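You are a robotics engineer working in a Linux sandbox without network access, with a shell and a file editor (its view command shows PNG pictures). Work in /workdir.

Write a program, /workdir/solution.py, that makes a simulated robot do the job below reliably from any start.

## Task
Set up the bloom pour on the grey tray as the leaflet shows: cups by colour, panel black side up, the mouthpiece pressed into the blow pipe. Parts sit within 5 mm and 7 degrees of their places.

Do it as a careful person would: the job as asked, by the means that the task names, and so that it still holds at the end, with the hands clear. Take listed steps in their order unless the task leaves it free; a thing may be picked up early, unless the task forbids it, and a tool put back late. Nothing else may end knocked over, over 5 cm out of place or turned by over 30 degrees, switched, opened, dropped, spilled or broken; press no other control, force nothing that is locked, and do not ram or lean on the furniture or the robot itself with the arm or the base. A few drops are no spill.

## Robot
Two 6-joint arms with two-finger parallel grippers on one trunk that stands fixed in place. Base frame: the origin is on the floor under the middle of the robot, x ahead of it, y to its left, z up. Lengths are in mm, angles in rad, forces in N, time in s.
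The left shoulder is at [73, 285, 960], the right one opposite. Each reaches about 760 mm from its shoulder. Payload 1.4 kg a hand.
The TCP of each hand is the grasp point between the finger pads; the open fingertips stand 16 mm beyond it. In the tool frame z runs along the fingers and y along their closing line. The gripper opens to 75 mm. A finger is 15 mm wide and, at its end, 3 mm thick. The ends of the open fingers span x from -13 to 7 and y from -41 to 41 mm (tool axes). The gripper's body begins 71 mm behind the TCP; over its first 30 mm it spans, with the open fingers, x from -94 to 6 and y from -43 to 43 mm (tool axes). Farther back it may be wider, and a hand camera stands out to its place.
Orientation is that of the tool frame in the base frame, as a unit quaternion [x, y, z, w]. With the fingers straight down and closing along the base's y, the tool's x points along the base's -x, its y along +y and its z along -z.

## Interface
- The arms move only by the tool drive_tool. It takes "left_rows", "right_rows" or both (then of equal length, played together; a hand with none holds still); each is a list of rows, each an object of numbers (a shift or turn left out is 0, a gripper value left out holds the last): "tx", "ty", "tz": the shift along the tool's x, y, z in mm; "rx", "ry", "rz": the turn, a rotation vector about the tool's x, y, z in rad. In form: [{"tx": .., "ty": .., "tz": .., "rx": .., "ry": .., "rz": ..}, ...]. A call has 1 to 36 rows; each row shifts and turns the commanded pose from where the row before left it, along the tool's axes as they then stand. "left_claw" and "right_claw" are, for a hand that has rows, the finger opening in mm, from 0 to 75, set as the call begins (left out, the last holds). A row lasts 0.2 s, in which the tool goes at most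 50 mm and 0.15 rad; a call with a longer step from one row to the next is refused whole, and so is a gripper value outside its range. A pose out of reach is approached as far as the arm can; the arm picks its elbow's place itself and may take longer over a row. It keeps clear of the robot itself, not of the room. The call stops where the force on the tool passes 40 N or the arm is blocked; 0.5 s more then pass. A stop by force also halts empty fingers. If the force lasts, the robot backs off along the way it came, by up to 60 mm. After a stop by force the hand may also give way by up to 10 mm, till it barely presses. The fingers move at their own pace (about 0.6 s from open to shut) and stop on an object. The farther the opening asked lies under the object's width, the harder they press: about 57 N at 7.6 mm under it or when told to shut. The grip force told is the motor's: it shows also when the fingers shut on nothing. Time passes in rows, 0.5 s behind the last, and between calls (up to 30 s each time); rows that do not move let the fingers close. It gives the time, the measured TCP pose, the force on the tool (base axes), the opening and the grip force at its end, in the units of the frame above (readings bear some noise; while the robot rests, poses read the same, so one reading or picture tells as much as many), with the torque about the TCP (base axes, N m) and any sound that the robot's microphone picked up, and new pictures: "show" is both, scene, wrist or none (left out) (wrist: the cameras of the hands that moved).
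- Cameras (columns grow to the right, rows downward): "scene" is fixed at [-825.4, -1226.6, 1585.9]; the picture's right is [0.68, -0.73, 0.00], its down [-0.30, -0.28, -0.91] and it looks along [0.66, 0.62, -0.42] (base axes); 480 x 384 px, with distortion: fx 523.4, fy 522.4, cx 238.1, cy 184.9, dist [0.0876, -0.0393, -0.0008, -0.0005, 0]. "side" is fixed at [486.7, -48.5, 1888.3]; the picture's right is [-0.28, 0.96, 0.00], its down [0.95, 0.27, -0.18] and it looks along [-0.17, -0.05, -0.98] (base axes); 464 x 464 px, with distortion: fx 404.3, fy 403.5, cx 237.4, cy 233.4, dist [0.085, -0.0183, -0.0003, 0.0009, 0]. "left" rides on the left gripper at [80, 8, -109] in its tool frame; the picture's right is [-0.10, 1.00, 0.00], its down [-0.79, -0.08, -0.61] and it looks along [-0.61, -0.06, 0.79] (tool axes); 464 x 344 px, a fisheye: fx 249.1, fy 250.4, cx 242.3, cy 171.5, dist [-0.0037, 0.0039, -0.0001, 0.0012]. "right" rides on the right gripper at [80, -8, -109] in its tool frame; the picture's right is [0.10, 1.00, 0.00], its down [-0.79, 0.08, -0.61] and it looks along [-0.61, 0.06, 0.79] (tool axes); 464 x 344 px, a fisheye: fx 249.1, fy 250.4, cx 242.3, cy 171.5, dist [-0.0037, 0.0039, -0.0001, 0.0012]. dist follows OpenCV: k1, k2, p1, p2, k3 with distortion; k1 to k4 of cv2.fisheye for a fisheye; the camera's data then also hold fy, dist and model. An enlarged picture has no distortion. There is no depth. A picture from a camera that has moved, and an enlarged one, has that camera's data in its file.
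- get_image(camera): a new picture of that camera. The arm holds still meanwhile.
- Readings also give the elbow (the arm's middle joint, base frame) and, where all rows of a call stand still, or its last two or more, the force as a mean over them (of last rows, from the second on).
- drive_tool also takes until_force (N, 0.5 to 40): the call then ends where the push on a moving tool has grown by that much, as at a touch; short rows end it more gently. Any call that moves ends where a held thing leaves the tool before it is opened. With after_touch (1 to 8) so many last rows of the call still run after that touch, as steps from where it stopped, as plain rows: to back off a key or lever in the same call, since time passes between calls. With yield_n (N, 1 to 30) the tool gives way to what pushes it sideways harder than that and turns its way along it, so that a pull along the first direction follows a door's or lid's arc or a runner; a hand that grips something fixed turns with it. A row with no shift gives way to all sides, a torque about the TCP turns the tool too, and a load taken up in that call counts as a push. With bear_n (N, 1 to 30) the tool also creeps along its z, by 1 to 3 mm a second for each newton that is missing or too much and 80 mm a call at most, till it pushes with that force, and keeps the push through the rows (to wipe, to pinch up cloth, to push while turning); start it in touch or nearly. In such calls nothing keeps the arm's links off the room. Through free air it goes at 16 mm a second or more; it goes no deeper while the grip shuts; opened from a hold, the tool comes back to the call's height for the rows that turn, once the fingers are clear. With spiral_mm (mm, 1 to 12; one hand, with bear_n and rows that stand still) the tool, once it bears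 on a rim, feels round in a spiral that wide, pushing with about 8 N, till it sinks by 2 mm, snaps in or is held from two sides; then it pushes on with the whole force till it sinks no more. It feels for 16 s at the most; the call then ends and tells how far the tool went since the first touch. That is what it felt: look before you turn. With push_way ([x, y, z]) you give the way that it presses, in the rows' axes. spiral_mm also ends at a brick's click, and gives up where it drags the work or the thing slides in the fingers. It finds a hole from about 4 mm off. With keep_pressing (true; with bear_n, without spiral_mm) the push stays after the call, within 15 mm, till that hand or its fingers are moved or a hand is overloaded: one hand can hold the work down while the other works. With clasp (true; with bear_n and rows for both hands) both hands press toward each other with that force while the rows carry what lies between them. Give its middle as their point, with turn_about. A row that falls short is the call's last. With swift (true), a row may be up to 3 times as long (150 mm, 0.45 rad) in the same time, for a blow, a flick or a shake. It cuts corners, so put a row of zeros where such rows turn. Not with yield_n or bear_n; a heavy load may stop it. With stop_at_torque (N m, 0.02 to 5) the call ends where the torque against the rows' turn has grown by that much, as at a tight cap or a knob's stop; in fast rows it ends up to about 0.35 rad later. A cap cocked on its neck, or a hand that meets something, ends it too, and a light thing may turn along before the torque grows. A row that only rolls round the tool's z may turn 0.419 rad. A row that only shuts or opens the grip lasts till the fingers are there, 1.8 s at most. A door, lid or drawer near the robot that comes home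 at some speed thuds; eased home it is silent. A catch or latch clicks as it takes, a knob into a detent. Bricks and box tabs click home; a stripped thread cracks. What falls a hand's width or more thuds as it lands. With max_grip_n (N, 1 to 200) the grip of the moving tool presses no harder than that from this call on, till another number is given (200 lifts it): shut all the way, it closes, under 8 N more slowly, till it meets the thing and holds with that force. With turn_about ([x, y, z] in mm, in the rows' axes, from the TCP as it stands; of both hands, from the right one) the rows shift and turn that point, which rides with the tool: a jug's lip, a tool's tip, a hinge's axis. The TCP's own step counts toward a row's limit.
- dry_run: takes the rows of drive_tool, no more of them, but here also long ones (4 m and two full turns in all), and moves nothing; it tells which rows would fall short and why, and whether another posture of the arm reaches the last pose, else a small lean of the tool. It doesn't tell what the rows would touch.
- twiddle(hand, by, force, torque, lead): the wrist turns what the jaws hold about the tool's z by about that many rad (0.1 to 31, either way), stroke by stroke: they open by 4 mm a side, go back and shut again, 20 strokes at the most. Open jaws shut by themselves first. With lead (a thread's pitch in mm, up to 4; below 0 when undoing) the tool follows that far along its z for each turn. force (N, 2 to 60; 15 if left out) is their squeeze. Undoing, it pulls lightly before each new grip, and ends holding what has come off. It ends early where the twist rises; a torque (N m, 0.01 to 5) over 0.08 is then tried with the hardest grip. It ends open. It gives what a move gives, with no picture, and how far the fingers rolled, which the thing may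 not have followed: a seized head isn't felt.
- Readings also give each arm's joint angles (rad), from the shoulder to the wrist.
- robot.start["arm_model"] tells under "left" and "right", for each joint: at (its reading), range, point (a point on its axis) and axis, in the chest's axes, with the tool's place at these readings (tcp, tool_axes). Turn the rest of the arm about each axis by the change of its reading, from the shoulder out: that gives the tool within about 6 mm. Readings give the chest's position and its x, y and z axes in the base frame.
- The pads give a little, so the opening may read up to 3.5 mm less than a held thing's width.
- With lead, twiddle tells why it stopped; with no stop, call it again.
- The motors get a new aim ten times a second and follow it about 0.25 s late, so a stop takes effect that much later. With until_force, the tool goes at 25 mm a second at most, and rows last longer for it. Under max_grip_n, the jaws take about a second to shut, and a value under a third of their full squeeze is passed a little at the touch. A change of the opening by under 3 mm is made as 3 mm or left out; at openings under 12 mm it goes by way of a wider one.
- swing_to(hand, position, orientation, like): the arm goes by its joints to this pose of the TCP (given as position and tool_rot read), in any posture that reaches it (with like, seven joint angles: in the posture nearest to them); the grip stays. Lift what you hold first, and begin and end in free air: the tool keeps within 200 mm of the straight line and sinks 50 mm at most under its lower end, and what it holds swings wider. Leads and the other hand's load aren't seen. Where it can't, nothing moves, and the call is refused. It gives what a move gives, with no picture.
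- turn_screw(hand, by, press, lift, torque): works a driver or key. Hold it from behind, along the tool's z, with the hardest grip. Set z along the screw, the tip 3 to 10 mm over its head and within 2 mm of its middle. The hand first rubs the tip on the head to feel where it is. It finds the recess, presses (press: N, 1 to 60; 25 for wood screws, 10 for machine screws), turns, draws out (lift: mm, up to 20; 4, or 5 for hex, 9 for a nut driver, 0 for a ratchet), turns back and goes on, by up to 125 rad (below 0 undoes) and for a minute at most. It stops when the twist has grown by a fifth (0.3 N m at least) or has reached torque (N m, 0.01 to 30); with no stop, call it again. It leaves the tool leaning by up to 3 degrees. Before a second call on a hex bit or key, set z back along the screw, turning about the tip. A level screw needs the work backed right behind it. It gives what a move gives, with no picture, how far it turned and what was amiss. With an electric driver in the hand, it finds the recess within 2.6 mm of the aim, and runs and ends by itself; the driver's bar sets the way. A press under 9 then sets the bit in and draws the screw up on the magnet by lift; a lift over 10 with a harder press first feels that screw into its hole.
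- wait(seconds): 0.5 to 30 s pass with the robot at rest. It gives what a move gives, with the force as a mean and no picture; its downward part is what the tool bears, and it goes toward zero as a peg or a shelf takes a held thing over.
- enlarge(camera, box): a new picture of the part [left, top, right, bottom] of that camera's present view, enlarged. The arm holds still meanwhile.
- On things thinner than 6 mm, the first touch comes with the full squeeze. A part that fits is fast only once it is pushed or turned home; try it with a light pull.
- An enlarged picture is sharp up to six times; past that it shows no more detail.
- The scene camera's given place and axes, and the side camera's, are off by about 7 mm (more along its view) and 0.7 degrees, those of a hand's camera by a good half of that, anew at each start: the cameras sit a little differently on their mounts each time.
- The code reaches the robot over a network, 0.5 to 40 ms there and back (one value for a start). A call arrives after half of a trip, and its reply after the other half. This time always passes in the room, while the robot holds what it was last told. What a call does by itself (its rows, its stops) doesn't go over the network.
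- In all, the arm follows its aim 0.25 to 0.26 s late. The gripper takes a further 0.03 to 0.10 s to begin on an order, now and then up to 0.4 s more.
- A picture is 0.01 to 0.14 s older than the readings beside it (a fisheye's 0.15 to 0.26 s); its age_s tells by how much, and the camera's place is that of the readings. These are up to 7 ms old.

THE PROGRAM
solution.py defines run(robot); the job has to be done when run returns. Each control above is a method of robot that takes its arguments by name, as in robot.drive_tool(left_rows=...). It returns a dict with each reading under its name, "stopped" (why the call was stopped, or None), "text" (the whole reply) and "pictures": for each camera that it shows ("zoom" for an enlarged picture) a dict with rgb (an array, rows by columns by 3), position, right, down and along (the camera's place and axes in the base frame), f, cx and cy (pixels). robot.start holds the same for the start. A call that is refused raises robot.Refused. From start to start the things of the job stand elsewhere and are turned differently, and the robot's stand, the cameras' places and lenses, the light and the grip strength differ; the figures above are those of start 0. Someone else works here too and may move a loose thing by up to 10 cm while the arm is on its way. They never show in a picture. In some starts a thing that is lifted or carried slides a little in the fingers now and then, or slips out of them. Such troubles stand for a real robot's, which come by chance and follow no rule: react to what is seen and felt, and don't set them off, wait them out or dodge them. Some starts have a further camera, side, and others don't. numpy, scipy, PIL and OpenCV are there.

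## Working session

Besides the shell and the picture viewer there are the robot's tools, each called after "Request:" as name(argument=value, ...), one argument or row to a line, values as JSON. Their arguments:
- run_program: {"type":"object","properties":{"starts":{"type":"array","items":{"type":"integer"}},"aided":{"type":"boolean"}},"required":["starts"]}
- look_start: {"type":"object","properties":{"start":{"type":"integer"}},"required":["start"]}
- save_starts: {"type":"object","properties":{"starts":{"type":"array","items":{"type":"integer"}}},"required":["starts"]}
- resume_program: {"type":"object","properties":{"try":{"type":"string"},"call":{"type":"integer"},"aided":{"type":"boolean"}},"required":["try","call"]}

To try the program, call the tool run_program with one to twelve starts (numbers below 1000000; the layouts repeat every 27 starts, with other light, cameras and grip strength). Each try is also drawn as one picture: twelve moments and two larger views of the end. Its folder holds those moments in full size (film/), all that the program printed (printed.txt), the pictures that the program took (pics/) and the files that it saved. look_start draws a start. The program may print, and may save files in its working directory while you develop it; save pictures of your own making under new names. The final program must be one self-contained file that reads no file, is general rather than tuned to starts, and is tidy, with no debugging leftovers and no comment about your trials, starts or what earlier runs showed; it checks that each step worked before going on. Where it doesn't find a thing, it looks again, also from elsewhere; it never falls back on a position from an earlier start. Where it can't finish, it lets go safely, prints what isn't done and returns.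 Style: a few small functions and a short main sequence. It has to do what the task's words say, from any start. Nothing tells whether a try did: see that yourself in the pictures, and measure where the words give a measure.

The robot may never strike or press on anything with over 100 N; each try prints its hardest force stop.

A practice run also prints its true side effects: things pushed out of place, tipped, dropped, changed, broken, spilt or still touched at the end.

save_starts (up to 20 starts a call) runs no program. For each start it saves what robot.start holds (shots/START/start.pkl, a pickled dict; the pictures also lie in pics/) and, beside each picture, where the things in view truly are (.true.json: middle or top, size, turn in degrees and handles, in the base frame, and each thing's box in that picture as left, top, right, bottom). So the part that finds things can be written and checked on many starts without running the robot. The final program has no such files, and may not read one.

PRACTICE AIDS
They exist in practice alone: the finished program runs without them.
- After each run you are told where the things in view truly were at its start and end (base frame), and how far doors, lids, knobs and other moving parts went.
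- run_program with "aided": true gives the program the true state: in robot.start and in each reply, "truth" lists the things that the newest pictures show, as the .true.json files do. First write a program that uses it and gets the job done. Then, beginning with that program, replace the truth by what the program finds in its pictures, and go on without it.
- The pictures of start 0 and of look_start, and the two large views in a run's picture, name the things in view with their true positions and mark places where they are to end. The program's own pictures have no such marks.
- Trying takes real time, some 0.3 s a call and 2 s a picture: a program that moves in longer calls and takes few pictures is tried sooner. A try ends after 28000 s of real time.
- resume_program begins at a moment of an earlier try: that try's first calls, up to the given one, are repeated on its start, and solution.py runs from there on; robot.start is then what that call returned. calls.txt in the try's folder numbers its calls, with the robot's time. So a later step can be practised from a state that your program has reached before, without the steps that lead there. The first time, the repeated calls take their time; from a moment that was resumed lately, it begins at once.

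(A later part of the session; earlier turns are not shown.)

```bash
cd /workdir; ls; cat src/h_work.py; cat src/e_bench.py
```

```text
an1.py
an10.py
an2.py
an3.py
an4.py
an5.py
an6.py
an7.py
an8.py
an9.py
ba.pkl
ba.py
ba2.py
bak
build.py
cf.py
dt.py
dt2.py
dt3.py
dt4.py
e1.py
e2.py
e3.py
e4.py
e5.py
e50.py
ed.py
edge0.py
el.py
el2.py
exp_base.py
ff.pkl
ff.py
ff2.py
fg.py
fg2.py
fg3.py
fr.pkl
fr.py
fr2.py
gd.py
gd2.py
gd3.py
gd4.py
gd5.py
gd6.py
guard.pkl
kin.py
ks.py
lay.py
lc.sh
lf.py
lg.sh
lib.py
lk.sh
lr.py
mc.py
mj.py
mk.sh
mk2.py
mont.py
mv.py
ob.py
ob2.py
ob3.py
off.py
pics
pl.py
pl2.py
pl3.py
pl4.py
pl5.py
pl6.py
pn.py
poses.pkl
pp.py
pr.py
q1.py
q2.py
q3.py
q4.py
rim.py
rp.py
rs.py
runs
sh.py
sh2.py
shots
sl.py
solution.py
sq.py
sq2.py
src
st.py
start0
t1.py
t2.py
t3.py
tl.py
tl2.py
tl3.py
tl4.py
tr.py
v
vis0.py
why.py
x
# ---------------------------------------------------------------- taking and putting down

def misfit(thing, place):
    """How far (mm) the thing's middle is from its place, and by how much (degrees) it is turned or leans."""
    pose = inverse(place.pose) @ thing.pose
    middle = thing.kind.corners[:, 2].max() / 2 * Z
    turned = (heading(pose) + np.pi / 2) % np.pi - np.pi / 2 if thing.kind.spins == 2 else 0
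    return np.linalg.norm(carry(pose, [middle]) - middle), np.degrees(np.hypot(turned, lean(pose)))


def sits(thing, place):
    pressed = not place.snaps or thing.place is not None and thing.place.snaps
    return thing.paint == place.paint and pressed and bool(np.all(np.less(misfit(thing, place), place.limits)))


def approach(bench, leg):
    """Goes to the thing and measures it and its loose neighbours; where one has been moved, finds it and gives up the leg."""
    hand, thing, planned = leg.hand, leg.thing, leg.thing.pose
    bench.park(bench.other(hand))
    hand.grip(thing.kind.opening)
    bench.travel(hand, planned @ leg.come @ shift(-thing.kind.back * Z))
    views = look(bench, hand, outline_points(thing))
    gone = [] if refit(bench, views, thing).good else [thing]
    loose = [other for other in bench.things if other is not thing and not other.place and not other.kind.holder]
    gone += [other for other in loose if apart(other.pose, planned) < 200 and is_gone(bench, views[:1], other)]
    for each in gone:
        relocate(bench, each)
    if gone or apart(planned, thing.pose) > 8 or abs(step_between(planned, thing.pose)[5]) > 0.2:
        raise Trouble(f"things have been moved near the {thing}")


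def take_hold(hand, kind, grasp):
    """Shuts the fingers at the grasp. That would crack a thin pot, so there they close just enough to feel its wall."""
    if kind is not POT:
        hand.grip(0, kind.force)
        return
    opening = kind.width - 0.3 * (hand.pose - grasp)[2, 3]
    for tighter in (0, 1, 2):
        hand.grip(opening - tighter)
        if hand.squeeze >= kind.force:
            return
        hand.grip(kind.opening)


def let_go(bench, hand, watcher, opening, way_out):
    """Opens the fingers, takes them straight back by way of a pose, and measures where the thing has come to rest."""
    thing = hand.held
    hand.grip(opening)
    hand.held = None
    hand.creep(way_out)
    hand.creep(way_out @ shift(-0.5 * thing.kind.back * Z))
    hand.move(way_out @ shift(-thing.kind.back * Z), pace=12)
    if not refit(bench, look(bench, watcher, outline_points(thing)), thing).good:
        relocate(bench, thing)


def pick(bench, leg):
    hand, thing, kind = leg.hand, leg.thing, leg.thing.kind
    hand.creep(thing.pose @ leg.come @ shift((5 - kind.back) * Z))
    hand.creep(thing.pose @ leg.come, 2)
    if apart(hand.pose, thing.pose @ leg.come) < 6 and not refit(bench, [glance(bench, hand, outline_points(thing))], thing).refuted:
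        hand.creep(thing.pose @ leg.take, 1.5)
        if apart(hand.pose, thing.pose @ leg.take) < 5.5:
            take_hold(hand, kind, thing.pose @ leg.take)
    taken = hand.pose
    along_pads = step_between(taken, thing.pose @ leg.take) * (1, 0, 1, 0, 1, 0)
    hand.held, hand.hold, thing.steady = thing, moved_by(along_pads) @ inverse(leg.grasp), False
    if hand.grips():
        hand.creep(raised(taken, kind.lift))
    if hand.grips() and apart(hand.pose, raised(taken, kind.lift)) < 9:
        return
    if hand.grips():
        hand.creep(taken)
    let_go(bench, hand, hand, kind.opening, raised(thing.pose @ leg.come, max(0, (hand.pose - taken)[2, 3])))
    raise Trouble(f"the {thing} was not lifted")


def watcher_for(bench, hand):
    """The hand whose camera shows the held thing: the panel lies edge-on to that of its own hand."""
    if hand.held.kind is not PANEL:
        return hand
    bench.follow_loads()
    go_to_see(bench, bench.other(hand), outline_points(hand.held), 300, (), hand.held)
    return bench.other(hand)


def set_down(bench, hand, watcher, place, goal):
    """Lowers the held thing into its place, measuring both on the way; `goal` gives the tool's pose for a height."""
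    def lower(height, tolerance=3.0, on_the_way=3.0):
        return hand.grips() and hand.creep(goal(height), tolerance, hand.hold[:3, 3], on_the_way)

    for height, tolerance in ((5, 1.5), (2, place.tolerance)):
        if hand.grips():
            bench.follow_loads()
            mouth = carry(place.pose, 14 * spokes(8) + place.depth * Z)
            views = look(bench, watcher, np.vstack([outline_points(hand.held), mouth]))
            if place.base:
                refit(bench, views, place.base)
            measure_hold(bench, views, hand)
        lower(place.depth + height, tolerance)
    if lower(max(0, place.depth - 6), 2 * place.tolerance, 1.5 * place.tolerance):
        if place.snaps and lower(5) and hand.press_home():
            return True
        if not place.snaps and (lower(-1, 2 * place.tolerance) or apart(hand.pose, goal(0)) < 8):
            return True
    lower(place.depth + HOVER)
    return False


def put(bench, leg):
    hand, thing, place = leg.hand, leg.thing, leg.place
    posture = leg.leave @ inverse(leg.grasp)

    def goal(height):
        return raised(place.pose @ posture @ inverse(hand.hold), height)

    bench.travel(hand, goal(place.depth + HOVER))
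    watcher = watcher_for(bench, hand)
    is_down = any(set_down(bench, hand, watcher, place, goal) for _ in range(3))
    if hand.grips() and not is_down:
        raise Trouble(f"the {thing} does not go into its place")
    thing.put(place.pose @ turn(2, heading(posture)))
    thing.place = place if is_down else None
    let_go(bench, hand, watcher, thing.kind.release, hand.pose @ inverse(leg.leave) @ leg.go)


def deliver(bench, leg):
    """Puts the held thing in its place, or else back where it was; if it slips out on the way, it is looked for."""
    hand, thing = leg.hand, leg.thing
    for each in (leg, leg.undone()) * 2:
        try:
            put(bench, each)
            return
        except Trouble as trouble:
            print(trouble)
        if not hand.grips():
            bench.follow_loads()
            hand.grip(thing.kind.opening)
            hand.held = thing.place = None
            relocate(bench, thing, leg.rest, leg.place.pose)
            return
    raise Lost(f"the {thing} cannot be put down")


def bring(bench, leg):
    """Carries out a leg and tells whether that worked; a grasp that did not is shunned from then on."""
    try:
        approach(bench, leg)
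        if not sits(leg.thing, leg.place):
            pick(bench, leg)
            deliver(bench, leg)
    except Trouble as trouble:
        print(trouble)
    for hand in (bench.other(leg.hand), leg.hand):
        bench.park(hand)
    arrived = misfit(leg.thing, leg.place)[0] < 10
    leg.thing.shunned[leg.choice] += 0 if arrived else 6
    return arrived


def empty(bench, kind, places):
    return [place for place in places if not any(sits(thing, place) for thing in bench.all(kind))]


def next_way(bench, kind, places):
    """The legs for the next thing of a kind: one that has missed its place on the tray, or else the easiest.

    Sticks go to the hardest place first and pots to the innermost, since each one hems in its neighbours.
    """
    free = [thing for thing in bench.all(kind) if not any(sits(thing, place) for place in places)]
    pairs = [(thing, place) for thing in free for place in empty(bench, kind, places) if thing.paint == place.paint]
    astray = [pair for pair in pairs if misfit(*pair)[0] < 30]
    if kind is STICK and not astray:
        ways = [choose(bench, [(thing, place) for thing in free]) for place in empty(bench, kind, places)]
        return max(filter(None, ways), key=total, default=[])
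    if kind is POT:
        pairs = [pair for pair in pairs if pair[1] is pairs[0][1]]
    return choose(bench, astray or [pair for pair in pairs if over_tray(pair[0].pose[:3, 3])] or pairs)


def fill(bench, kind, places):
    """Brings the things of one kind to their places; after a stop on the way, the second leg is planned anew."""
    for _ in range(3 * len(places) + 4):
        if not empty(bench, kind, places):
            return
        way = next_way(bench, kind, places)
        if way and bring(bench, way[0]) and len(way) > 1:
            for leg in choose(bench, [(way[1].thing, way[1].place)])[:1]:
                bring(bench, leg)
    if empty(bench, kind, places):
        raise Trouble(f"not every {kind.name} sits in its place")
# ---------------------------------------------------------------- the parts and the ways to grasp them

ALL_ROUND = np.radians(np.arange(0, 360, 15))


def grasps_from_above(heights, least, most, yaws=ALL_ROUND):
    """Grasps as (tool in the thing's frame, cost); the fingers close on a level line."""
    return [(shift(height * Z) @ pointing(yaw, np.radians(pitch)), abs(pitch) / 10 + rank / 2)
            for rank, height in enumerate(heights) for pitch in range(least, most + 1, 10) for yaw in yaws]


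def grasps_at_rim():
    """The panel by its faces, near either end, with the rim well short of the palm."""
    grasps, rim = [], spokes(120) * (75, 110, 1)
    for end, angle, skew, roll in itertools.product((90, 270), range(-30, 51, 10), range(-40, 31, 10), (-90, 90)):
        point = (62, 96, 0) * turn(2, np.radians(end + angle))[:3, 0]
        inward = np.arctan2(-point[1], -point[0]) + np.radians(skew)
        tool = shift(point + 3 * Z) @ pointing(inward, np.pi / 2) @ turn(2, np.radians(roll))
        x, _, z = carry(inverse(tool), rim).T
        if z[(x < 7) & (x > finger_back(z))].min() > -28 and z[(x < 8) & (x > -94)].min() > -42:
            grasps.append((tool, (abs(angle) + abs(skew)) / 20))
    return grasps


def straight_postures(tools, on_tray):
    """Postures as (tools where the fingers shut or open, tools where they come and go, cost)."""
    return [(tools, tools, 0)]


def tipped_postures(tools, on_tray):
    """The hand comes in steeply, and its lower finger tips the panel over the far edge of what it lies on."""
    ahead = turn(2, np.arctan2(tools[:, 1, 2], tools[:, 0, 2]))
    hinge, rim = ahead @ shift((80 if on_tray else 42) * X), shift(tools[:, :3, 3]) @ ahead @ shift(-20 * X)
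    return [(hinge @ turn(1, np.radians(tip)) @ inverse(hinge) @ tools,
             rim @ shift(-10 * Z) @ turn(1, np.radians(tip + steeper)) @ shift(37.5 * Z) @ inverse(rim) @ tools, tip / 4)
            for tip, steeper in ((8, 4), (12, 10), (15, 4), (15, 11), (18, 4), (18, 10), (21, 4), (21, 11))]


@dataclass(eq=False)
class Kind:
    """`lift` frees it from its holder, `back` frees the fingers from it, `spins` counts its equal turns."""
    name: str
    count: int
    shape: Shape
    grasps: list
    width: float
    opening: float
    release: float
    force: float
    lift: float
    back: float
    spins: int
    holder: Shape = None
    postures: object = straight_postures

    def __post_init__(self):
        self.tools, self.costs = (np.array(column) for column in zip(*self.grasps))
        self.corners = np.vstack([solid.corners for solid in self.shape.solids])
        self.skin = np.vstack([self.shape.outline(eye)[::6, POINT] for eye in 900 * (np.eye(3) + 0.1)])
        self.level = -min(solid.low[2] for solid in self.holder.solids) if self.holder else 0
        stands_in_holder = self.holder and not self.level
        self.wobble = 2.5 if stands_in_holder else 0.3
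        self.sought = Shape().add(self.shape).add(self.holder) if stands_in_holder else self.shape


def round_holder(radius, top):
    return Shape().body(lathe((radius, 0), (radius, top)), ANY)


CUP = Kind("cup", 5, cup_shape(), grasps_from_above([44, 52], -20, 50), 50, 68, 62, 20, 35, 45, 2)
BOTTLE = Kind("bottle", 1, bottle_shape(), grasps_from_above([42], -20, 50), 28, 56, 46, 15, 35, 60, 8)
POT = Kind("pot", 3, pot_shape(), grasps_from_above([56], -10, 40), 64.4, 75, 75, 1.0, 35, 35, 8)
PANEL = Kind("panel", 1, panel_shape(), grasps_at_rim(), 6, 75, 75, 200, 35, 45, 2,
             Shape().body(box((-50, -45, -55), (50, 45, 0))), tipped_postures)
STICK = Kind("stick", 5, stick_shape(), grasps_from_above([100, 88, 110, 119], 0, 70, (0, np.pi)), 2, 22, 16, 200, 45, 70, 2,
             stick_holder_shape())
PIPE = Kind("pipe", 1, pipe_shape(), grasps_from_above([137], 0, 60), 23, 44, 38, 15, 52, 45, 8, round_holder(15, 36))
MOUTHPIECE = Kind("mouthpiece", 1, mouthpiece_shape(), grasps_from_above([62], 0, 60), 11.6, 32, 26, 200, 47, 55, 8,
                  round_holder(13.7, 31))
POT_HULL = np.vstack([np.interp(z, (0, 11, 60), (47, 40, 31)) * spokes(28) + z * Z for z in range(0, 61, 6)])
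KINDS = (POT, CUP, BOTTLE, PANEL, PIPE, STICK, MOUTHPIECE)


class Thing:
    def __init__(self, kind, pose):
        self.kind, self.shape, self.paint, self.place = kind, kind.shape, None, None
        self.steady, self.shunned = True, np.zeros((2, len(kind.tools)))
        self.put(pose)

    def put(self, pose):
        self.pose, self.solids = pose, self.shape.at(pose)

    def __str__(self):
        return f"{self.paint} {self.kind.name}" if self.paint else self.kind.name


@dataclass(eq=False)
class Place:
    """Where a thing is to rest, on the tray or in a `base`; it goes `depth` deep into what holds it.

    `leeway` lists slightly different poses that the place also takes, which can be spent on reach;
    `limits` are the offset (mm) and turn (degrees) up to which the thing counts as sitting there.
    """
    offset: np.ndarray
    depth: float = 0.0
    tolerance: float = 1.5
    base: Thing = None
    paint: str = None
    snaps: bool = False
    leeway: tuple = ()
    limits: tuple = (3.8, 5.5)

    @property
    def pose(self):
        return self.offset if self.base is None else self.base.pose @ self.offset


# ---------------------------------------------------------------- the bench, and free ways over it

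BOARD = np.array([175.0, 415.0, 0.0])
AMPLE, TIGHT = 16.0, 1.0


def over_tray(points):
    return (np.abs(points[..., :2]) < (150, 165)).all(-1)


def surroundings():
    """The board, the side wall, the post, the leaflet with the shelf behind it, and the cloths."""
    boxes = [((-200, -900, -60), (600, 900, 0)), ((-600, 440, -60), (600, 600, 900)), ((50, -500, 0), (100, -451, 900)),
             ((210, 215, 0), (500, 440, 95)), ((265, -500, 0), (500, -200, 95))]
    leaflet = [(x, y, z) for x, z in ((212, 0), (212, 10), (420, 370), (600, 370), (600, 0)) for y in (-215, 215)]
    return [Solid(box(*corners)) for corners in boxes] + [Solid(np.array(leaflet, float))]


def way_to(node, before):
    """The chain of nodes that ends in this one, given the one before each."""
    return way_to(before[node], before) + [node] if before[node] >= 0 else [node]


class Bench:
    """What is known of the things and obstacles, and the two hands that work among them."""

    def __init__(self, hands):
        self.hands, self.things = hands, []
        self.marks, raised_parts = tray_shape()
        self.fixtures, self.room = list(raised_parts.solids), surroundings()
        self.holders, self.homes = [], {kind: [] for kind in KINDS}
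        self.unexplored = [Solid(box(-BOARD, BOARD + 140 * Z))]
        self.random = np.random.default_rng(0)

    def add(self, thing):
        self.things.append(thing)
        if thing.kind.holder:
            self.holders += thing.kind.holder.at(thing.pose)
        self.homes[thing.kind].append(thing.pose)

    def follow_loads(self):
        for hand in self.hands:
            if hand.held:
                hand.held.put(hand.pose @ hand.hold)

    def all(self, kind):
        return [thing for thing in self.things if thing.kind is kind]

    def other(self, hand):
        return next(each for each in self.hands if each is not hand)

    def solids(self, *without):
        things = [thing for thing in self.things if thing not in without]
        return [solid for thing in things for solid in thing.solids] + self.holders

    def robot_parts(self, hand):
        """The other arm and the platform that carries both."""
        other = self.other(hand)
        centres, radii = other.balls(other.angles, other.gap)
        other_arm = Solid((centres[:, None] + (radii[:, None, None] + 15) * np.vstack([np.eye(3), -np.eye(3)])).reshape(-1, 3))
        return [other_arm, PLATFORM.at(hand.root(hand.errors) @ shift(-hand.shoulder))]

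    def obstacles(self, hand, *without):
        return self.solids(*without) + self.fixtures + self.room + self.unexplored + self.robot_parts(hand)

    def slack(self, hand, poses, gap, obstacles, load=None):
        """The room (mm) that each tool pose leaves to obstacles and to the limits of the joints."""
        angles = hand.angles_for(poses)
        slack = np.minimum(AMPLE, 70 * joint_room(angles))
        reachable = slack > -3
        if not reachable.any():
            return slack
        centres, radii = hand.balls(angles[reachable], gap)
        radii = radii + np.clip(radii - 8, 0, 3)
        if load is not None:
            centres, radii = np.hstack([centres, carry(poses[reachable], load)]), np.r_[radii, np.zeros(len(load))]
        free = np.full(centres.shape[:2], AMPLE)
        low, high = centres - (radii + AMPLE)[:, None], centres + (radii + AMPLE)[:, None]
        lowest, highest = low.min(1), high.max(1)
        for solid in obstacles:
            rows = np.flatnonzero(((lowest < solid.high) & (highest > solid.low)).all(1))
            if len(rows):
                row, ball = np.nonzero(((low[rows] < solid.high) & (high[rows] > solid.low)).all(2))
                near = rows[row], ball
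                free[near] = np.minimum(free[near], solid.distance(centres[near]) - radii[ball])
        slack[reachable] = np.minimum.reduce([slack[reachable], hand.guard_room(angles[reachable], gap), free.min(1)])
        return slack

    def stations(self, hand, ends):
        """Poses that a way between two ends may pass through, none tilted otherwise than the ends."""
        poses = [raised(end, height) for end in ends for height in (30, 70, 120)]
        root, swings = hand.root(hand.errors), hand.angles_for(ends)[:, 0]
        for k in range(80):
            end, swing = ends[k % 2], self.random.uniform(swings.min() - 0.2, swings.max() + 0.2)
            far = turn(2, swing - swings[k % 2] + self.random.normal(0, 0.7)) @ end
            far[:3, 3] = (root @ turn(2, swing) @ shift((self.random.uniform(220, 560), 0, self.random.uniform(-110, 60))))[:3, 3]
            near = turn(2, self.random.normal(0, 0.25)) @ end
            near[:3, 3] = 0.9 * end[:3, 3] + 0.1 * root[:3, 3] + self.random.normal((0, 0, 20), 30)
            poses += [far, near]
        return np.array(poses)

    def route(self, *trip):
        """A way with as much room as can be found; empty if there is none."""
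        return next(filter(None, (self.route_with(room, *trip) for room in (13, 10, 7))), [])

    def route_with(self, room, hand, start, goal, gap, thing=None, hold=None):
        """The shortest way through random stations that leaves so much room (mm), except near its ends."""
        load = None if thing is None else carry(hold, thing.kind.skin)
        obstacles, ends = self.obstacles(hand, thing), np.array([start, goal])
        at_ends = self.slack(hand, ends, gap, obstacles, load)

        def free(poses):
            away = np.linalg.norm(poses[:, None, :3, 3] - ends[:, :3, 3], axis=2)
            wanted = np.minimum((at_ends + 0.1 * away).min(1) - 1, room)
            return self.slack(hand, poses, gap, obstacles, load) >= wanted

        def passable(a, b):
            poses = between(nodes[a], nodes[b], np.linspace(0, 1, int(lengths[a, b] / 14) + 2))
            return np.abs(np.diff(hand.angles_for(poses), axis=0)).max() < 0.4 and free(poses).all()

        stations = self.stations(hand, ends)
        nodes = np.vstack([ends, stations[free(stations)][:50]])
        steps = step_between(nodes[:, None], nodes[None])
        lengths = np.linalg.norm(steps[..., :3], axis=2) + 150 * np.linalg.norm(steps[..., 3:], axis=2) + 20
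        checked = set()
        while (before := dijkstra(lengths, indices=0, return_predecessors=True)[1])[1] >= 0:
            way = way_to(1, before)
            blocked = next((leg for leg in itertools.pairwise(way) if leg not in checked and not (checked.add(leg) or passable(*leg))), None)
            if blocked is None:
                return list(nodes[way[1:]])
            lengths[blocked] = lengths[blocked[::-1]] = np.inf
        return []

    def low_route(self, hand, goal):
        """Poses, and the room at each, that take a held pot over the clear ground between the things; none if it is hemmed in.

        A tapered pot pops out of the fingers when it slides, and from this height it lands on its feet.
        """
        ends = (np.array([hand.pose, goal]) @ hand.hold)[:, :3, 3] * (1, 1, 0)
        cells = grid_offsets(*BOARD[:2] - 25, 5)
        away = np.linalg.norm(cells[:, None] - ends, axis=2)
        near = away.sum(1) < away.sum(1).min() + 170
        cells, away = cells[near], away[near]
        poses = between(hand.pose, goal, away[:, 0] / away.sum(1))
        poses[:, :3, 3] += cells + POT.lift * Z - (poses @ hand.hold)[:, :3, 3]
        room = self.slack(hand, poses, hand.gap, self.obstacles(hand, hand.held), carry(hand.hold, POT_HULL)).clip(0.1)
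        a, b = KDTree(cells).query_pairs(12, output_type="ndarray").T
        costs = csr_array((np.linalg.norm(cells[a] - cells[b], axis=1) / np.minimum(room[a], room[b]) ** 2, (a, b)), (len(cells),) * 2)
        first, last = away.argmin(0)
        way = way_to(last, dijkstra(costs, directed=False, indices=first, return_predecessors=True)[1])[1:]
        if len(way) > 2 and room[way[2:]].min() > 2:
            return np.array([*poses[way[:-1]], goal]), room[way]
        return None

    def travel(self, hand, goal, **options):
        for _ in range(6):
            if hand.held and hand.held.kind is POT and (way := self.low_route(hand, goal)):
                stopped = hand.thread(*way)
            elif way := self.route(hand, hand.pose, goal, hand.gap, hand.held, hand.hold):
                stopped = hand.move(*way, **options)
            else:
                continue
            if not stopped:
                return
            if not hand.false_alarm(stopped):
                raise (NoWay if stopped == "out of reach" else Trouble)(f"the {hand.side} arm was stopped: {stopped}")
        raise NoWay(f"the {hand.side} arm finds no free way")

    def park(self, hand):
        if apart(hand.pose, hand.rest) > 25:
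            self.travel(hand, hand.rest, rests=0)
```

```bash
cd /workdir; cat src/d_hand.py; cat x/s11.py; cat mk.sh
```

```text
# ---------------------------------------------------------------- one arm with its gripper and camera

TRAY_GUESS = (390.0, 70.0, 729.0)
PLATFORM = Solid(box((-300, -430, 797), (162, 430, 859)))
BACKLASH = np.array([3.0, 1.0, 1.0, 1.5, 2.5, 2.7]) / 1000
TRIM_SHARES = np.array([1.5, 1.0, 1.0, 10.0, 10.0, 3.0]) / 1000
STIFFNESS, FIRMEST_PUSH = np.array([80, 80, 80, 10, 10, 10]) * 1000, 30
STRETCHED = 1.1
STRIDES = np.cumsum([3, 4, 6] + [8] * 30)
ROW_KEYS = ("tx", "ty", "tz", "rx", "ry", "rz")

# What the arm's model may be off by: joint zeros, the shoulder's place and tilt, the gripper's seat,
# the lengths of the long links, and a small part of the joint angles that changes with every move.
ZEROS, PLACE, TILT, FLANGE, STRETCH, PLAY = (slice(*span) for span in itertools.pairwise((0, 6, 9, 11, 17, 19, 25)))
MODEL_DOUBT = np.r_[0.08, 0.03, 0.03, 0.045, 0.035, 0.035, 120, 160, 20, 0.008, 0.008,
                    2, 2, 3, 0.006, 0.006, 0.006, 3, 3, np.full(6, 0.002)]


def usual_leads(angles):
    """How far (rad) an aim has to lie below or above each joint to move it against friction, which grows with its load."""
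    reach, level = np.hypot(*forward(angles)[:2, 3]) / 100, abs(np.sin(angles[1:4].sum()))
    return np.array([[-7, -5.7 * reach, -19, -11 - 8 * level, -13, -10], [7, 4.0 * reach, 13, 10 + 8 * level, 12, 10]]) / 1000


class Hand:
    """Moves the tool to true poses in the tray's frame, and learns the arm's errors from pictures."""

    def __init__(self, robot, side):
        self.robot, self.side = robot, side
        self.sign = 1 if side == "left" else -1
        self.shoulder = np.add(robot.start["chest position"], (60, 300 * self.sign, 0))
        self.errors, self.covariance = np.zeros(len(MODEL_DOUBT)), np.diag(MODEL_DOUBT ** 2)
        self.reply = robot.start
        self.aim = self.angles = self.motor_angles()
        self.leads = usual_leads(self.angles)
        picture = robot.start["pictures"][side]
        camera = shift(picture["position"] - self.shoulder)
        camera[:3, :3] = Rotation.from_matrix(np.c_[picture["right"], picture["down"], picture["along"]]).as_matrix()
        self.mount = inverse(forward(self.angles)) @ camera
        self.lens = View(picture, camera, gripper_shape(75).at(inverse(self.mount)))
        self.held, self.hold = None, None

    def motor_angles(self):
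        angles = np.delete(self.reply[f"{self.side}_joint angles"], 2) - (0, 0, 0, 0, np.pi / 2, 0)
        return angles * (-self.sign, 1, 1, 1, -self.sign, -self.sign)

    @property
    def gap(self):
        return self.reply[f"{self.side}_finger_gap"]

    @property
    def squeeze(self):
        return self.reply[f"{self.side}_grasp_force"]

    def grips(self):
        """Tells whether the fingers still hold their thing; the reading of a light grip flickers, so it is repeated."""
        if not self.held or not max(0.4, self.held.kind.width - 6) < self.gap < self.held.kind.width + 3:
            return False
        for _ in range(3):
            if self.squeeze > 0.4:
                return True
            self.reply = self.robot.wait(seconds=0.5)
        return False

    def false_alarm(self, stopped):
        """The robot takes a light grip for a lost one now and then."""
        return "left the tool" in stopped and self.grips()

    def root(self, errors):
        tilt = errors[..., TILT]
        return shift(self.shoulder - TRAY_GUESS + errors[..., PLACE]) @ turn(0, tilt[..., 0]) @ turn(1, tilt[..., 1])

    def pose_for(self, errors):
        flange = forward(self.angles + errors[..., ZEROS] + errors[..., PLAY], errors[..., STRETCH])
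        return self.root(errors) @ flange @ moved_by(errors[..., FLANGE])

    @property
    def pose(self):
        return self.pose_for(self.errors)

    @property
    def camera(self):
        return self.pose @ self.mount

    def angles_for(self, poses):
        errors = self.errors
        flange = inverse(self.root(errors)) @ poses @ inverse(moved_by(errors[FLANGE]))
        return backward(flange, errors[STRETCH]) - errors[ZEROS] - errors[PLAY]

    def own(self, position, yaw, pitch):
        """A tool pose given from the shoulder, with y and yaw (degrees) counted away from the other arm."""
        mirrored = np.multiply(position, (1, self.sign, 1))
        return self.root(self.errors) @ shift(mirrored) @ pointing(*np.radians([yaw * self.sign, pitch]))

    @property
    def rest(self):
        return self.own((220, 0, 60), 0, 25)

    def balls(self, angles, gap):
        """Centres and radii of balls that fill the lower arm and the gripper."""
        return arm_balls(self.root(self.errors), angles + self.errors[ZEROS], gap)

    def guard_room(self, angles, gap):
        """The room (mm) before the robot's own guard would keep the arm off its platform or its shoulder."""
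        centres, radii = arm_balls(np.eye(4), angles, gap)
        margins = np.where((radii > 11) & (radii < 14), 15, 9)
        margins[-len(CAMERA_BALLS):] = 2
        platform = PLATFORM.distance(centres + self.shoulder) - margins
        shoulder = np.linalg.norm(centres - np.clip(centres, -100 * Z, 20 * Z), axis=2) - np.interp(centres[..., 2], (-65, -25), (45, 68))
        return (np.minimum(platform, shoulder) - radii).min(1)

    # -- moving

    def play(self, aims, **options):
        """Sends joint aims as rows, split where a row would be too long; returns why the robot stopped early, if it did."""
        for _ in range(3):
            steps = step_between(forward(np.array([self.aim, *aims[:-1]])), forward(np.array(aims)))
            counts = np.ceil(np.linalg.norm(steps.reshape(-1, 2, 3), axis=2) / (48, 0.14)).max(1).clip(1).astype(int)
            aims = np.vstack([np.linspace(a, b, n + 1)[1:] for a, b, n in zip([self.aim, *aims], aims, counts)])
        for first in range(0, len(aims), 36):
            part = np.vstack([self.aim, aims[first:first + 36]])
            rows = [dict(zip(ROW_KEYS, step.tolist())) for step in step_between(forward(part[:-1]), forward(part[1:]))]
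            self.reply = self.robot.drive_tool(**{f"{self.side}_rows": rows}, **options)
            self.follow_readings(part)
            if stopped := self.reply["stopped"] or ("out of reach" in self.reply["text"] and "out of reach"):
                self.aim = self.motor_angles()
                self.slacken()
                return stopped
        return None

    def swing(self, aim):
        """Gives the joints aims close by, and exactly so: rows miss them by what the elbow makes of a millimetre."""
        tool = shift(self.shoulder) @ forward(aim)
        with contextlib.suppress(self.robot.Refused):
            self.reply = self.robot.swing_to(hand=self.side, position=tool[:3, 3].tolist(), like=self.reply[f"{self.side}_joint angles"],
                                             orientation=Rotation.from_matrix(tool[:3, :3]).as_quat().tolist())
            self.follow_readings(np.array([self.aim, aim]))

    def slacken(self):
        """Makes the present pose the commanded one, whatever the robot has made of the command."""
        self.swing(self.motor_angles())

    def follow_readings(self, aims):
        """Takes in the new joint readings; a link trails its motor by the backlash."""
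        motors, before = self.motor_angles(), self.angles
        trailing = before
        for aim in aims:
            trailing = np.clip(trailing, aim - self.leads[1], aim - self.leads[0])
        way = np.sign(aims[-1] - trailing) * (np.abs(aims - aims[-1]).max(0) > 3 * self.leads[1])
        self.angles = np.clip(np.where(way, motors - way * BACKLASH, before), motors - BACKLASH, motors + BACKLASH)
        self.aim = aims[-1]
        kept = np.exp(-np.abs(self.angles - before).sum() / 0.3)
        scale = np.ones(len(self.errors))
        scale[PLAY] = kept
        self.errors, self.covariance = self.errors * scale, self.covariance * np.outer(scale, scale)
        self.covariance += np.diag((1 - scale ** 2) * MODEL_DOUBT ** 2)

    def move(self, *waypoints, pace=30.0, rests=3):
        """Goes along straight lines, `pace` mm a row, each joint's aim leading it by what its friction takes."""
        poses = []
        for a, b in itertools.pairwise([self.pose, *waypoints]):
            count = int(way_length(a, b) / pace) + 1
            poses.extend(between(a, b, np.arange(1, count + 1) / count))
        path = self.angles_for(np.array(poses))
        if joint_room(path).min() < min(-0.02, joint_room(self.angles) - 0.02):
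            raise NoWay(f"the {self.side} arm cannot reach")
        lead, aims = self.aim - self.angles, []
        for before, angles in itertools.pairwise([self.angles, *path]):
            self.leads = usual_leads(angles)
            lead = np.clip(lead + 8 * (angles - before), *self.leads)
            aims.append(np.clip(angles + lead, JOINT_LOW, JOINT_HIGH))
        stopped = self.play(aims + aims[-1:] * rests)
        self.leads *= 0.75
        self.learn_leads(path[-1], np.abs(self.aim - self.angles) > self.leads[1])
        return stopped

    def learn_leads(self, wanted, pushed):
        """What a pushed joint falls short or overshoots corrects its lead, up to twice the usual one."""
        side = (self.aim > self.angles).astype(int), np.arange(6)
        self.leads[side] = np.where(pushed, self.aim - wanted + 0.6 * (wanted - self.angles), self.leads[side])
        most = 2 * usual_leads(self.angles)
        self.leads = np.clip(self.leads, most * [[1], [0]], most * [[0], [1]])

    def nudge(self, angles):
        """One short step of the joints that are off."""
        off = angles - self.angles
        pushed = np.abs(off) > 0.0012
        aim = np.where(pushed, angles + np.where(off > 0, self.leads[1], self.leads[0]), self.aim).clip(JOINT_LOW, JOINT_HIGH)
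        before, exact = self.angles, aim[2] < STRETCHED
        if exact:
            self.swing(aim)
        stopped = self.play([aim] if exact else [aim, aim])
        stuck = pushed & (np.abs(self.angles - before) < 0.0005)
        self.leads += 0.002 * stuck * [-1 * (off < 0), off > 0]
        self.learn_leads(angles, pushed & (np.abs(off) > 0.004) | pushed & ~stuck)
        return stopped

    def trimmed(self, miss, point):
        """Joint angles that shift a point of the tool's frame a little, mostly by the wrist, whose steps are finest."""
        nudged = carry(forward(self.angles + self.errors[ZEROS] + 1e-5 * np.eye(7, 6)), [point])[:, 0]
        slopes = (nudged[:6] - nudged[6]).T / 1e-5
        gain = slopes.T * TRIM_SHARES[:, None] ** 2
        return self.angles + gain @ np.linalg.solve(slopes @ gain + np.diag([0.05, 0.05, 2]), miss)

    def close_in(self, goal, tolerance, point):
        angles, height = self.angles_for(goal), max(2.5, tolerance + 1)
        for _ in range(7):
            stopped = self.nudge(angles)
            if stopped and "blocked" not in stopped and not self.false_alarm(stopped):
                return False
            miss = (carry(goal, [point]) - carry(self.pose, [point]))[0]
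            if np.linalg.norm(miss[:2]) < tolerance and abs(miss[2]) < height:
                return True
            fine = np.linalg.norm(miss[:2]) < 3.5 and abs(miss[2]) < height
            angles = self.trimmed(miss, point) if fine else self.angles_for(goal)
        return np.linalg.norm(miss) < tolerance + 2

    def creep(self, goal, tolerance=3.0, point=np.zeros(3), on_the_way=3.0):
        """Goes straight in short steps, each held to the line by the readings; tells whether it got there.

        The tolerances (mm) are for a point of the tool's frame. What blocks the way feels only a few newtons.
        """
        start, length = self.pose, way_length(self.pose, goal)
        for gone in STRIDES[STRIDES < length - 1.5]:
            if not self.close_in(between(start, goal, gone / length), on_the_way, point):
                return False
        return self.close_in(goal, tolerance, point)

    def thread(self, poses, room):
        """Follows close-set poses, step by step where the room (mm) is narrow; returns why it stopped, if it did."""
        for narrow, part in itertools.groupby(range(len(poses)), lambda k: room[k] < 11):
            part = poses[list(part)]
            if not narrow and (stopped := self.move(*part[::-3][::-1])):
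                return stopped
            if narrow and not all(self.close_in(pose, 3, self.hold[:3, 3]) and self.grips() for pose in part):
                return "held up in a narrow place"
        return None

    def press_home(self):
        """Pushes down harder and harder; tells whether something snapped home or has had the firmest push.

        Each joint is given just its share of the force, since any push to the side would slide the tray.
        """
        start, trim, force, snapped_at = self.pose, 0, 0, np.inf
        while force < min(FIRMEST_PUSH, snapped_at + 4) and np.linalg.norm((self.pose - start)[:2, 3]) < 6:
            force += 2
            wanted = self.angles_for(raised(start, (self.pose - start)[2, 3]))
            trim += 0.6 * (wanted - self.angles)
            levers = (forward(wanted + 1e-5 * np.eye(6)) - forward(wanted))[:, 2, 3] / 1e-5
            aim = wanted + trim - force * levers / STIFFNESS
            stopped = self.play([(self.aim + aim) / 2, aim, aim])
            if "snap" in self.reply["text"]:
                snapped_at = force
            if stopped:
                break
        self.play([*np.linspace(self.aim, self.angles_for(raised(self.pose, 0.25 * force)), 6)[1:]])
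        return snapped_at < np.inf or force == FIRMEST_PUSH

    def grip(self, opening, force=200):
        """Sets the fingers to a whole number of millimetres, with the arm's joints slack."""
        self.leads = 0.75 * usual_leads(self.angles)
        self.slacken()
        self.play([self.aim] * 3, max_grip_n=force, **{f"{self.side}_claw": float(round(opening))})

    # -- seeing

    def sees(self, points):
        """Which points of the tool's frame lie within the camera's picture."""
        self.lens.pose = self.mount
        return self.lens.holds(self.lens.pixels(points))

    def picture(self, around=None):
        """The camera's view; with points given, an enlargement of the part that shows them."""
        gripper = gripper_shape(self.gap).at(inverse(self.mount))
        if around is None:
            return View(self.robot.get_image(camera=self.side)["pictures"][self.side], self.camera, gripper)
        self.lens.pose = self.camera
        pixels = self.lens.pixels(np.asarray(around))
        half = np.clip(np.ptp(pixels, axis=0).max() / 2 + 8, 39, 170)
        middle = np.clip((pixels.min(0) + pixels.max(0)) / 2, half, self.lens.size - half - 1)
        box = [int(round(edge)) for edge in (*(middle - half), *(middle + half))]
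        return View(self.robot.enlarge(camera=self.side, box=box)["pictures"]["zoom"], self.camera, gripper)

    def find_fingers(self):
        """Measures where the camera sits on the gripper; tells whether that worked."""
        view, fingers, here = self.picture(), gripper_shape(self.gap), np.eye(4)
        view.pose, view.screens = self.mount, ()
        steps = np.array([(*offset, 0, 0, 0) for offset in itertools.product(np.arange(-15, 15.1, 1.5), repeat=3)])
        starts = steps[np.argsort(-pose_scores([view], fingers, here, steps, (), 1))[:4]]
        fit = max((Fit([view], fingers, here, doubt(4, 0.3), (), FINE[2:], start) for start in starts), key=lambda fit: fit.seen)
        if fit.good:
            self.mount = inverse(fit.pose) @ self.mount
        return fit.good

    def sensitivity(self):
        """How the tray would seem to move for each error of the model."""
        nudged = self.pose_for(self.errors + 1e-5 * np.eye(len(self.errors)))
        return step_between(np.eye(4), self.pose @ inverse(nudged)).T / 1e-5

    def learn(self, weight, pull, noise):
        """A Kalman update from what a fit tells about the tray's seeming pose."""
        slopes = self.sensitivity()
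        gain = self.covariance @ slopes.T @ np.linalg.inv(np.eye(6) + weight @ (slopes @ self.covariance @ slopes.T + noise))
        self.errors = self.errors + gain @ pull
        self.covariance = self.covariance - gain @ weight @ slopes @ self.covariance
        self.covariance = (self.covariance + self.covariance.T) / 2

    def calibrate(self, views, landmarks, others, noise):
        """Corrects the model by landmarks in views just taken; `noise` is the doubt about their places.

        Where they fit clearly better with more play in the joints, the model is trusted that much less.
        """
        slopes, loosened = self.sensitivity(), self.covariance.copy()
        loosened[PLAY, PLAY] += 0.005 ** 2 * np.eye(6)
        for view in views:
            view.pose = self.camera
        fit = best_fit(views, landmarks, np.eye(4), slopes @ self.covariance @ slopes.T + noise, others)
        if fit.expected > 100 and fit.share < 0.7:
            loose = best_fit(views, landmarks, np.eye(4), slopes @ loosened @ slopes.T + noise, others)
            if loose.good and loose.seen * loose.share > 1.25 * fit.seen * fit.share:
                fit, self.covariance = loose, loosened
        if fit.good:
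            self.learn(fit.weight, fit.pull, noise + np.outer(fit.step, fit.step) * 0.01)
        return fit


FIT_NOISE = doubt(0.15, 0.04)

exec_s5=None
CR=[]; N=[]
wrap(Hand,'follow_readings',lambda r,h,a: (CR.extend([1]*('crack' in h.reply['text'])),h.gap<70 and N.append(h.gap)))
def true_pot(h,t):
    o=np.r_[np.round((np.array([47.7,73.1])-BENCH[0].hands[1].errors[PLACE][:2])/50)*50+(342.3,-3.1),729]
    return min((x for x in TRUTH if 'pot' in x['name']),key=lambda x:np.linalg.norm(t.pose[:3,3]+o-x['centre']))
def pose_for(bench,h,t,rel,pitch,z):
    y0=true_pot(h,t)['yaw']+rel
    T=np.array([shift(t.pose[:3,3]*(1,1,0)+z*Z)@pointing(np.radians(y0+k),np.radians(pitch)) for k in range(0,360,30)])
    ok=np.minimum(bench.slack(h,T,75,bench.obstacles(h,t)),bench.slack(h,raised(T,35),75,bench.obstacles(h,t)))
    return T[np.argmax(ok-2*np.abs(h.angles_for(T)[:,5])-3*np.array([way_length(h.pose,x) for x in T])/280)]
def shut(robot,h,gap,rows,**k):
    t0=h.reply['time_s']; h.reply=r=robot.drive_tool(**{h.side+'_rows':rows,h.side+'_claw':float(gap)},**k)
    if 'crack' in r['text']: CR.append(1)
    return gap,round(r['time_s']-t0,2),bool(r['stopped']),h.gap,h.squeeze
def run(robot):
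  bench=make_bench(robot); rng=np.random.default_rng(int(abs(robot.start['left_position'][0])*100)); R=[]
  try:
    h=bench.hands[0]
    for h in bench.hands[::-1]: h.slacken(); h.move(h.rest,rests=0)
    survey(bench); T1=time.time(); is14=bench.hands[1].errors[PLACE][1]<-50
    for k,t in enumerate(sorted(bench.all(POT),key=lambda t:t.pose[1,3])):
      h=bench.hands[0 if t.pose[1,3]>0 else 1]; bench.park(bench.other(h)); h.grip(75); CR.clear()
      try:
        look_over(bench,h,t.pose[:2,3],60,[])
        while not CR and time.time()-T1<(k+1)*SPAN:
          rel,pitch,gap0=CONDS[rng.integers(len(CONDS))]
          bench.travel(h,raised(pose_for(bench,h,t,rel,pitch,56),30))
          if not refit(bench,look(bench,h,outline_points(t)),t).good: relocate(bench,t); continue
          T=pose_for(bench,h,t,rel,pitch,56)
          if way_length(h.pose,raised(T,30))>30: continue
          h.creep(raised(T,22))
          for rep in range(4):
            g=(64,63.7,63,62.7)[rng.integers(4)]; h.grip(75); h.creep(raised(T,18),1.5); glance(bench,h); p0=np.array(true_pot(h,t)['centre'])
            h.slacken(); shut(robot,h,g,[{}]); out=[]; N.clear()
            for dz in (10,5,0,-3):
                ok=h.creep(raised(T,dz),1.5); out.append(f"{h.pose[2,3]:.0f}{'' if ok else 'X'}:{h.gap}/{h.squeeze}")
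                if h.squeeze>2.2: break
            n=len(N); top=h.pose; h.slacken(); h.creep(raised(top,14)); glance(bench,h); x=true_pot(h,t); q=h.squeeze
            h.creep(top); h.grip(75)
            dbg('  W',k,rel,pitch,g,*out,'n',n,'lift',np.array(x['centre'])-p0,x.get('tilt'),q,h.gap,'gaps',min(N),max(N),'CRACK' if CR else ''); R.append(0)
            if CR: print('CRACK'); break
          h.creep(raised(T,30))
      except Trouble as e: print(repr(e))
  except (Exception,SystemExit) as e: traceback.print_exc(limit=-2)
  pickle.dump(R,open('R.pkl','wb')); print(len(R))
SPAN=130
CONDS=[(15,0,64),(0,0,65),(0,10,64),(8,20,64),(0,30,64)]
#!/bin/bash
# mk.sh STATE|None "steps"
cd /workdir
S=$1; [ "$S" != None ] && S="'/workdir/runs/$1'"
sed -i "s#^STATE=.*#STATE=$S#; s#^STEPS=.*#STEPS=[$2]#" x/s2.py
python build.py x/dbg.py x/s2.py; date
```

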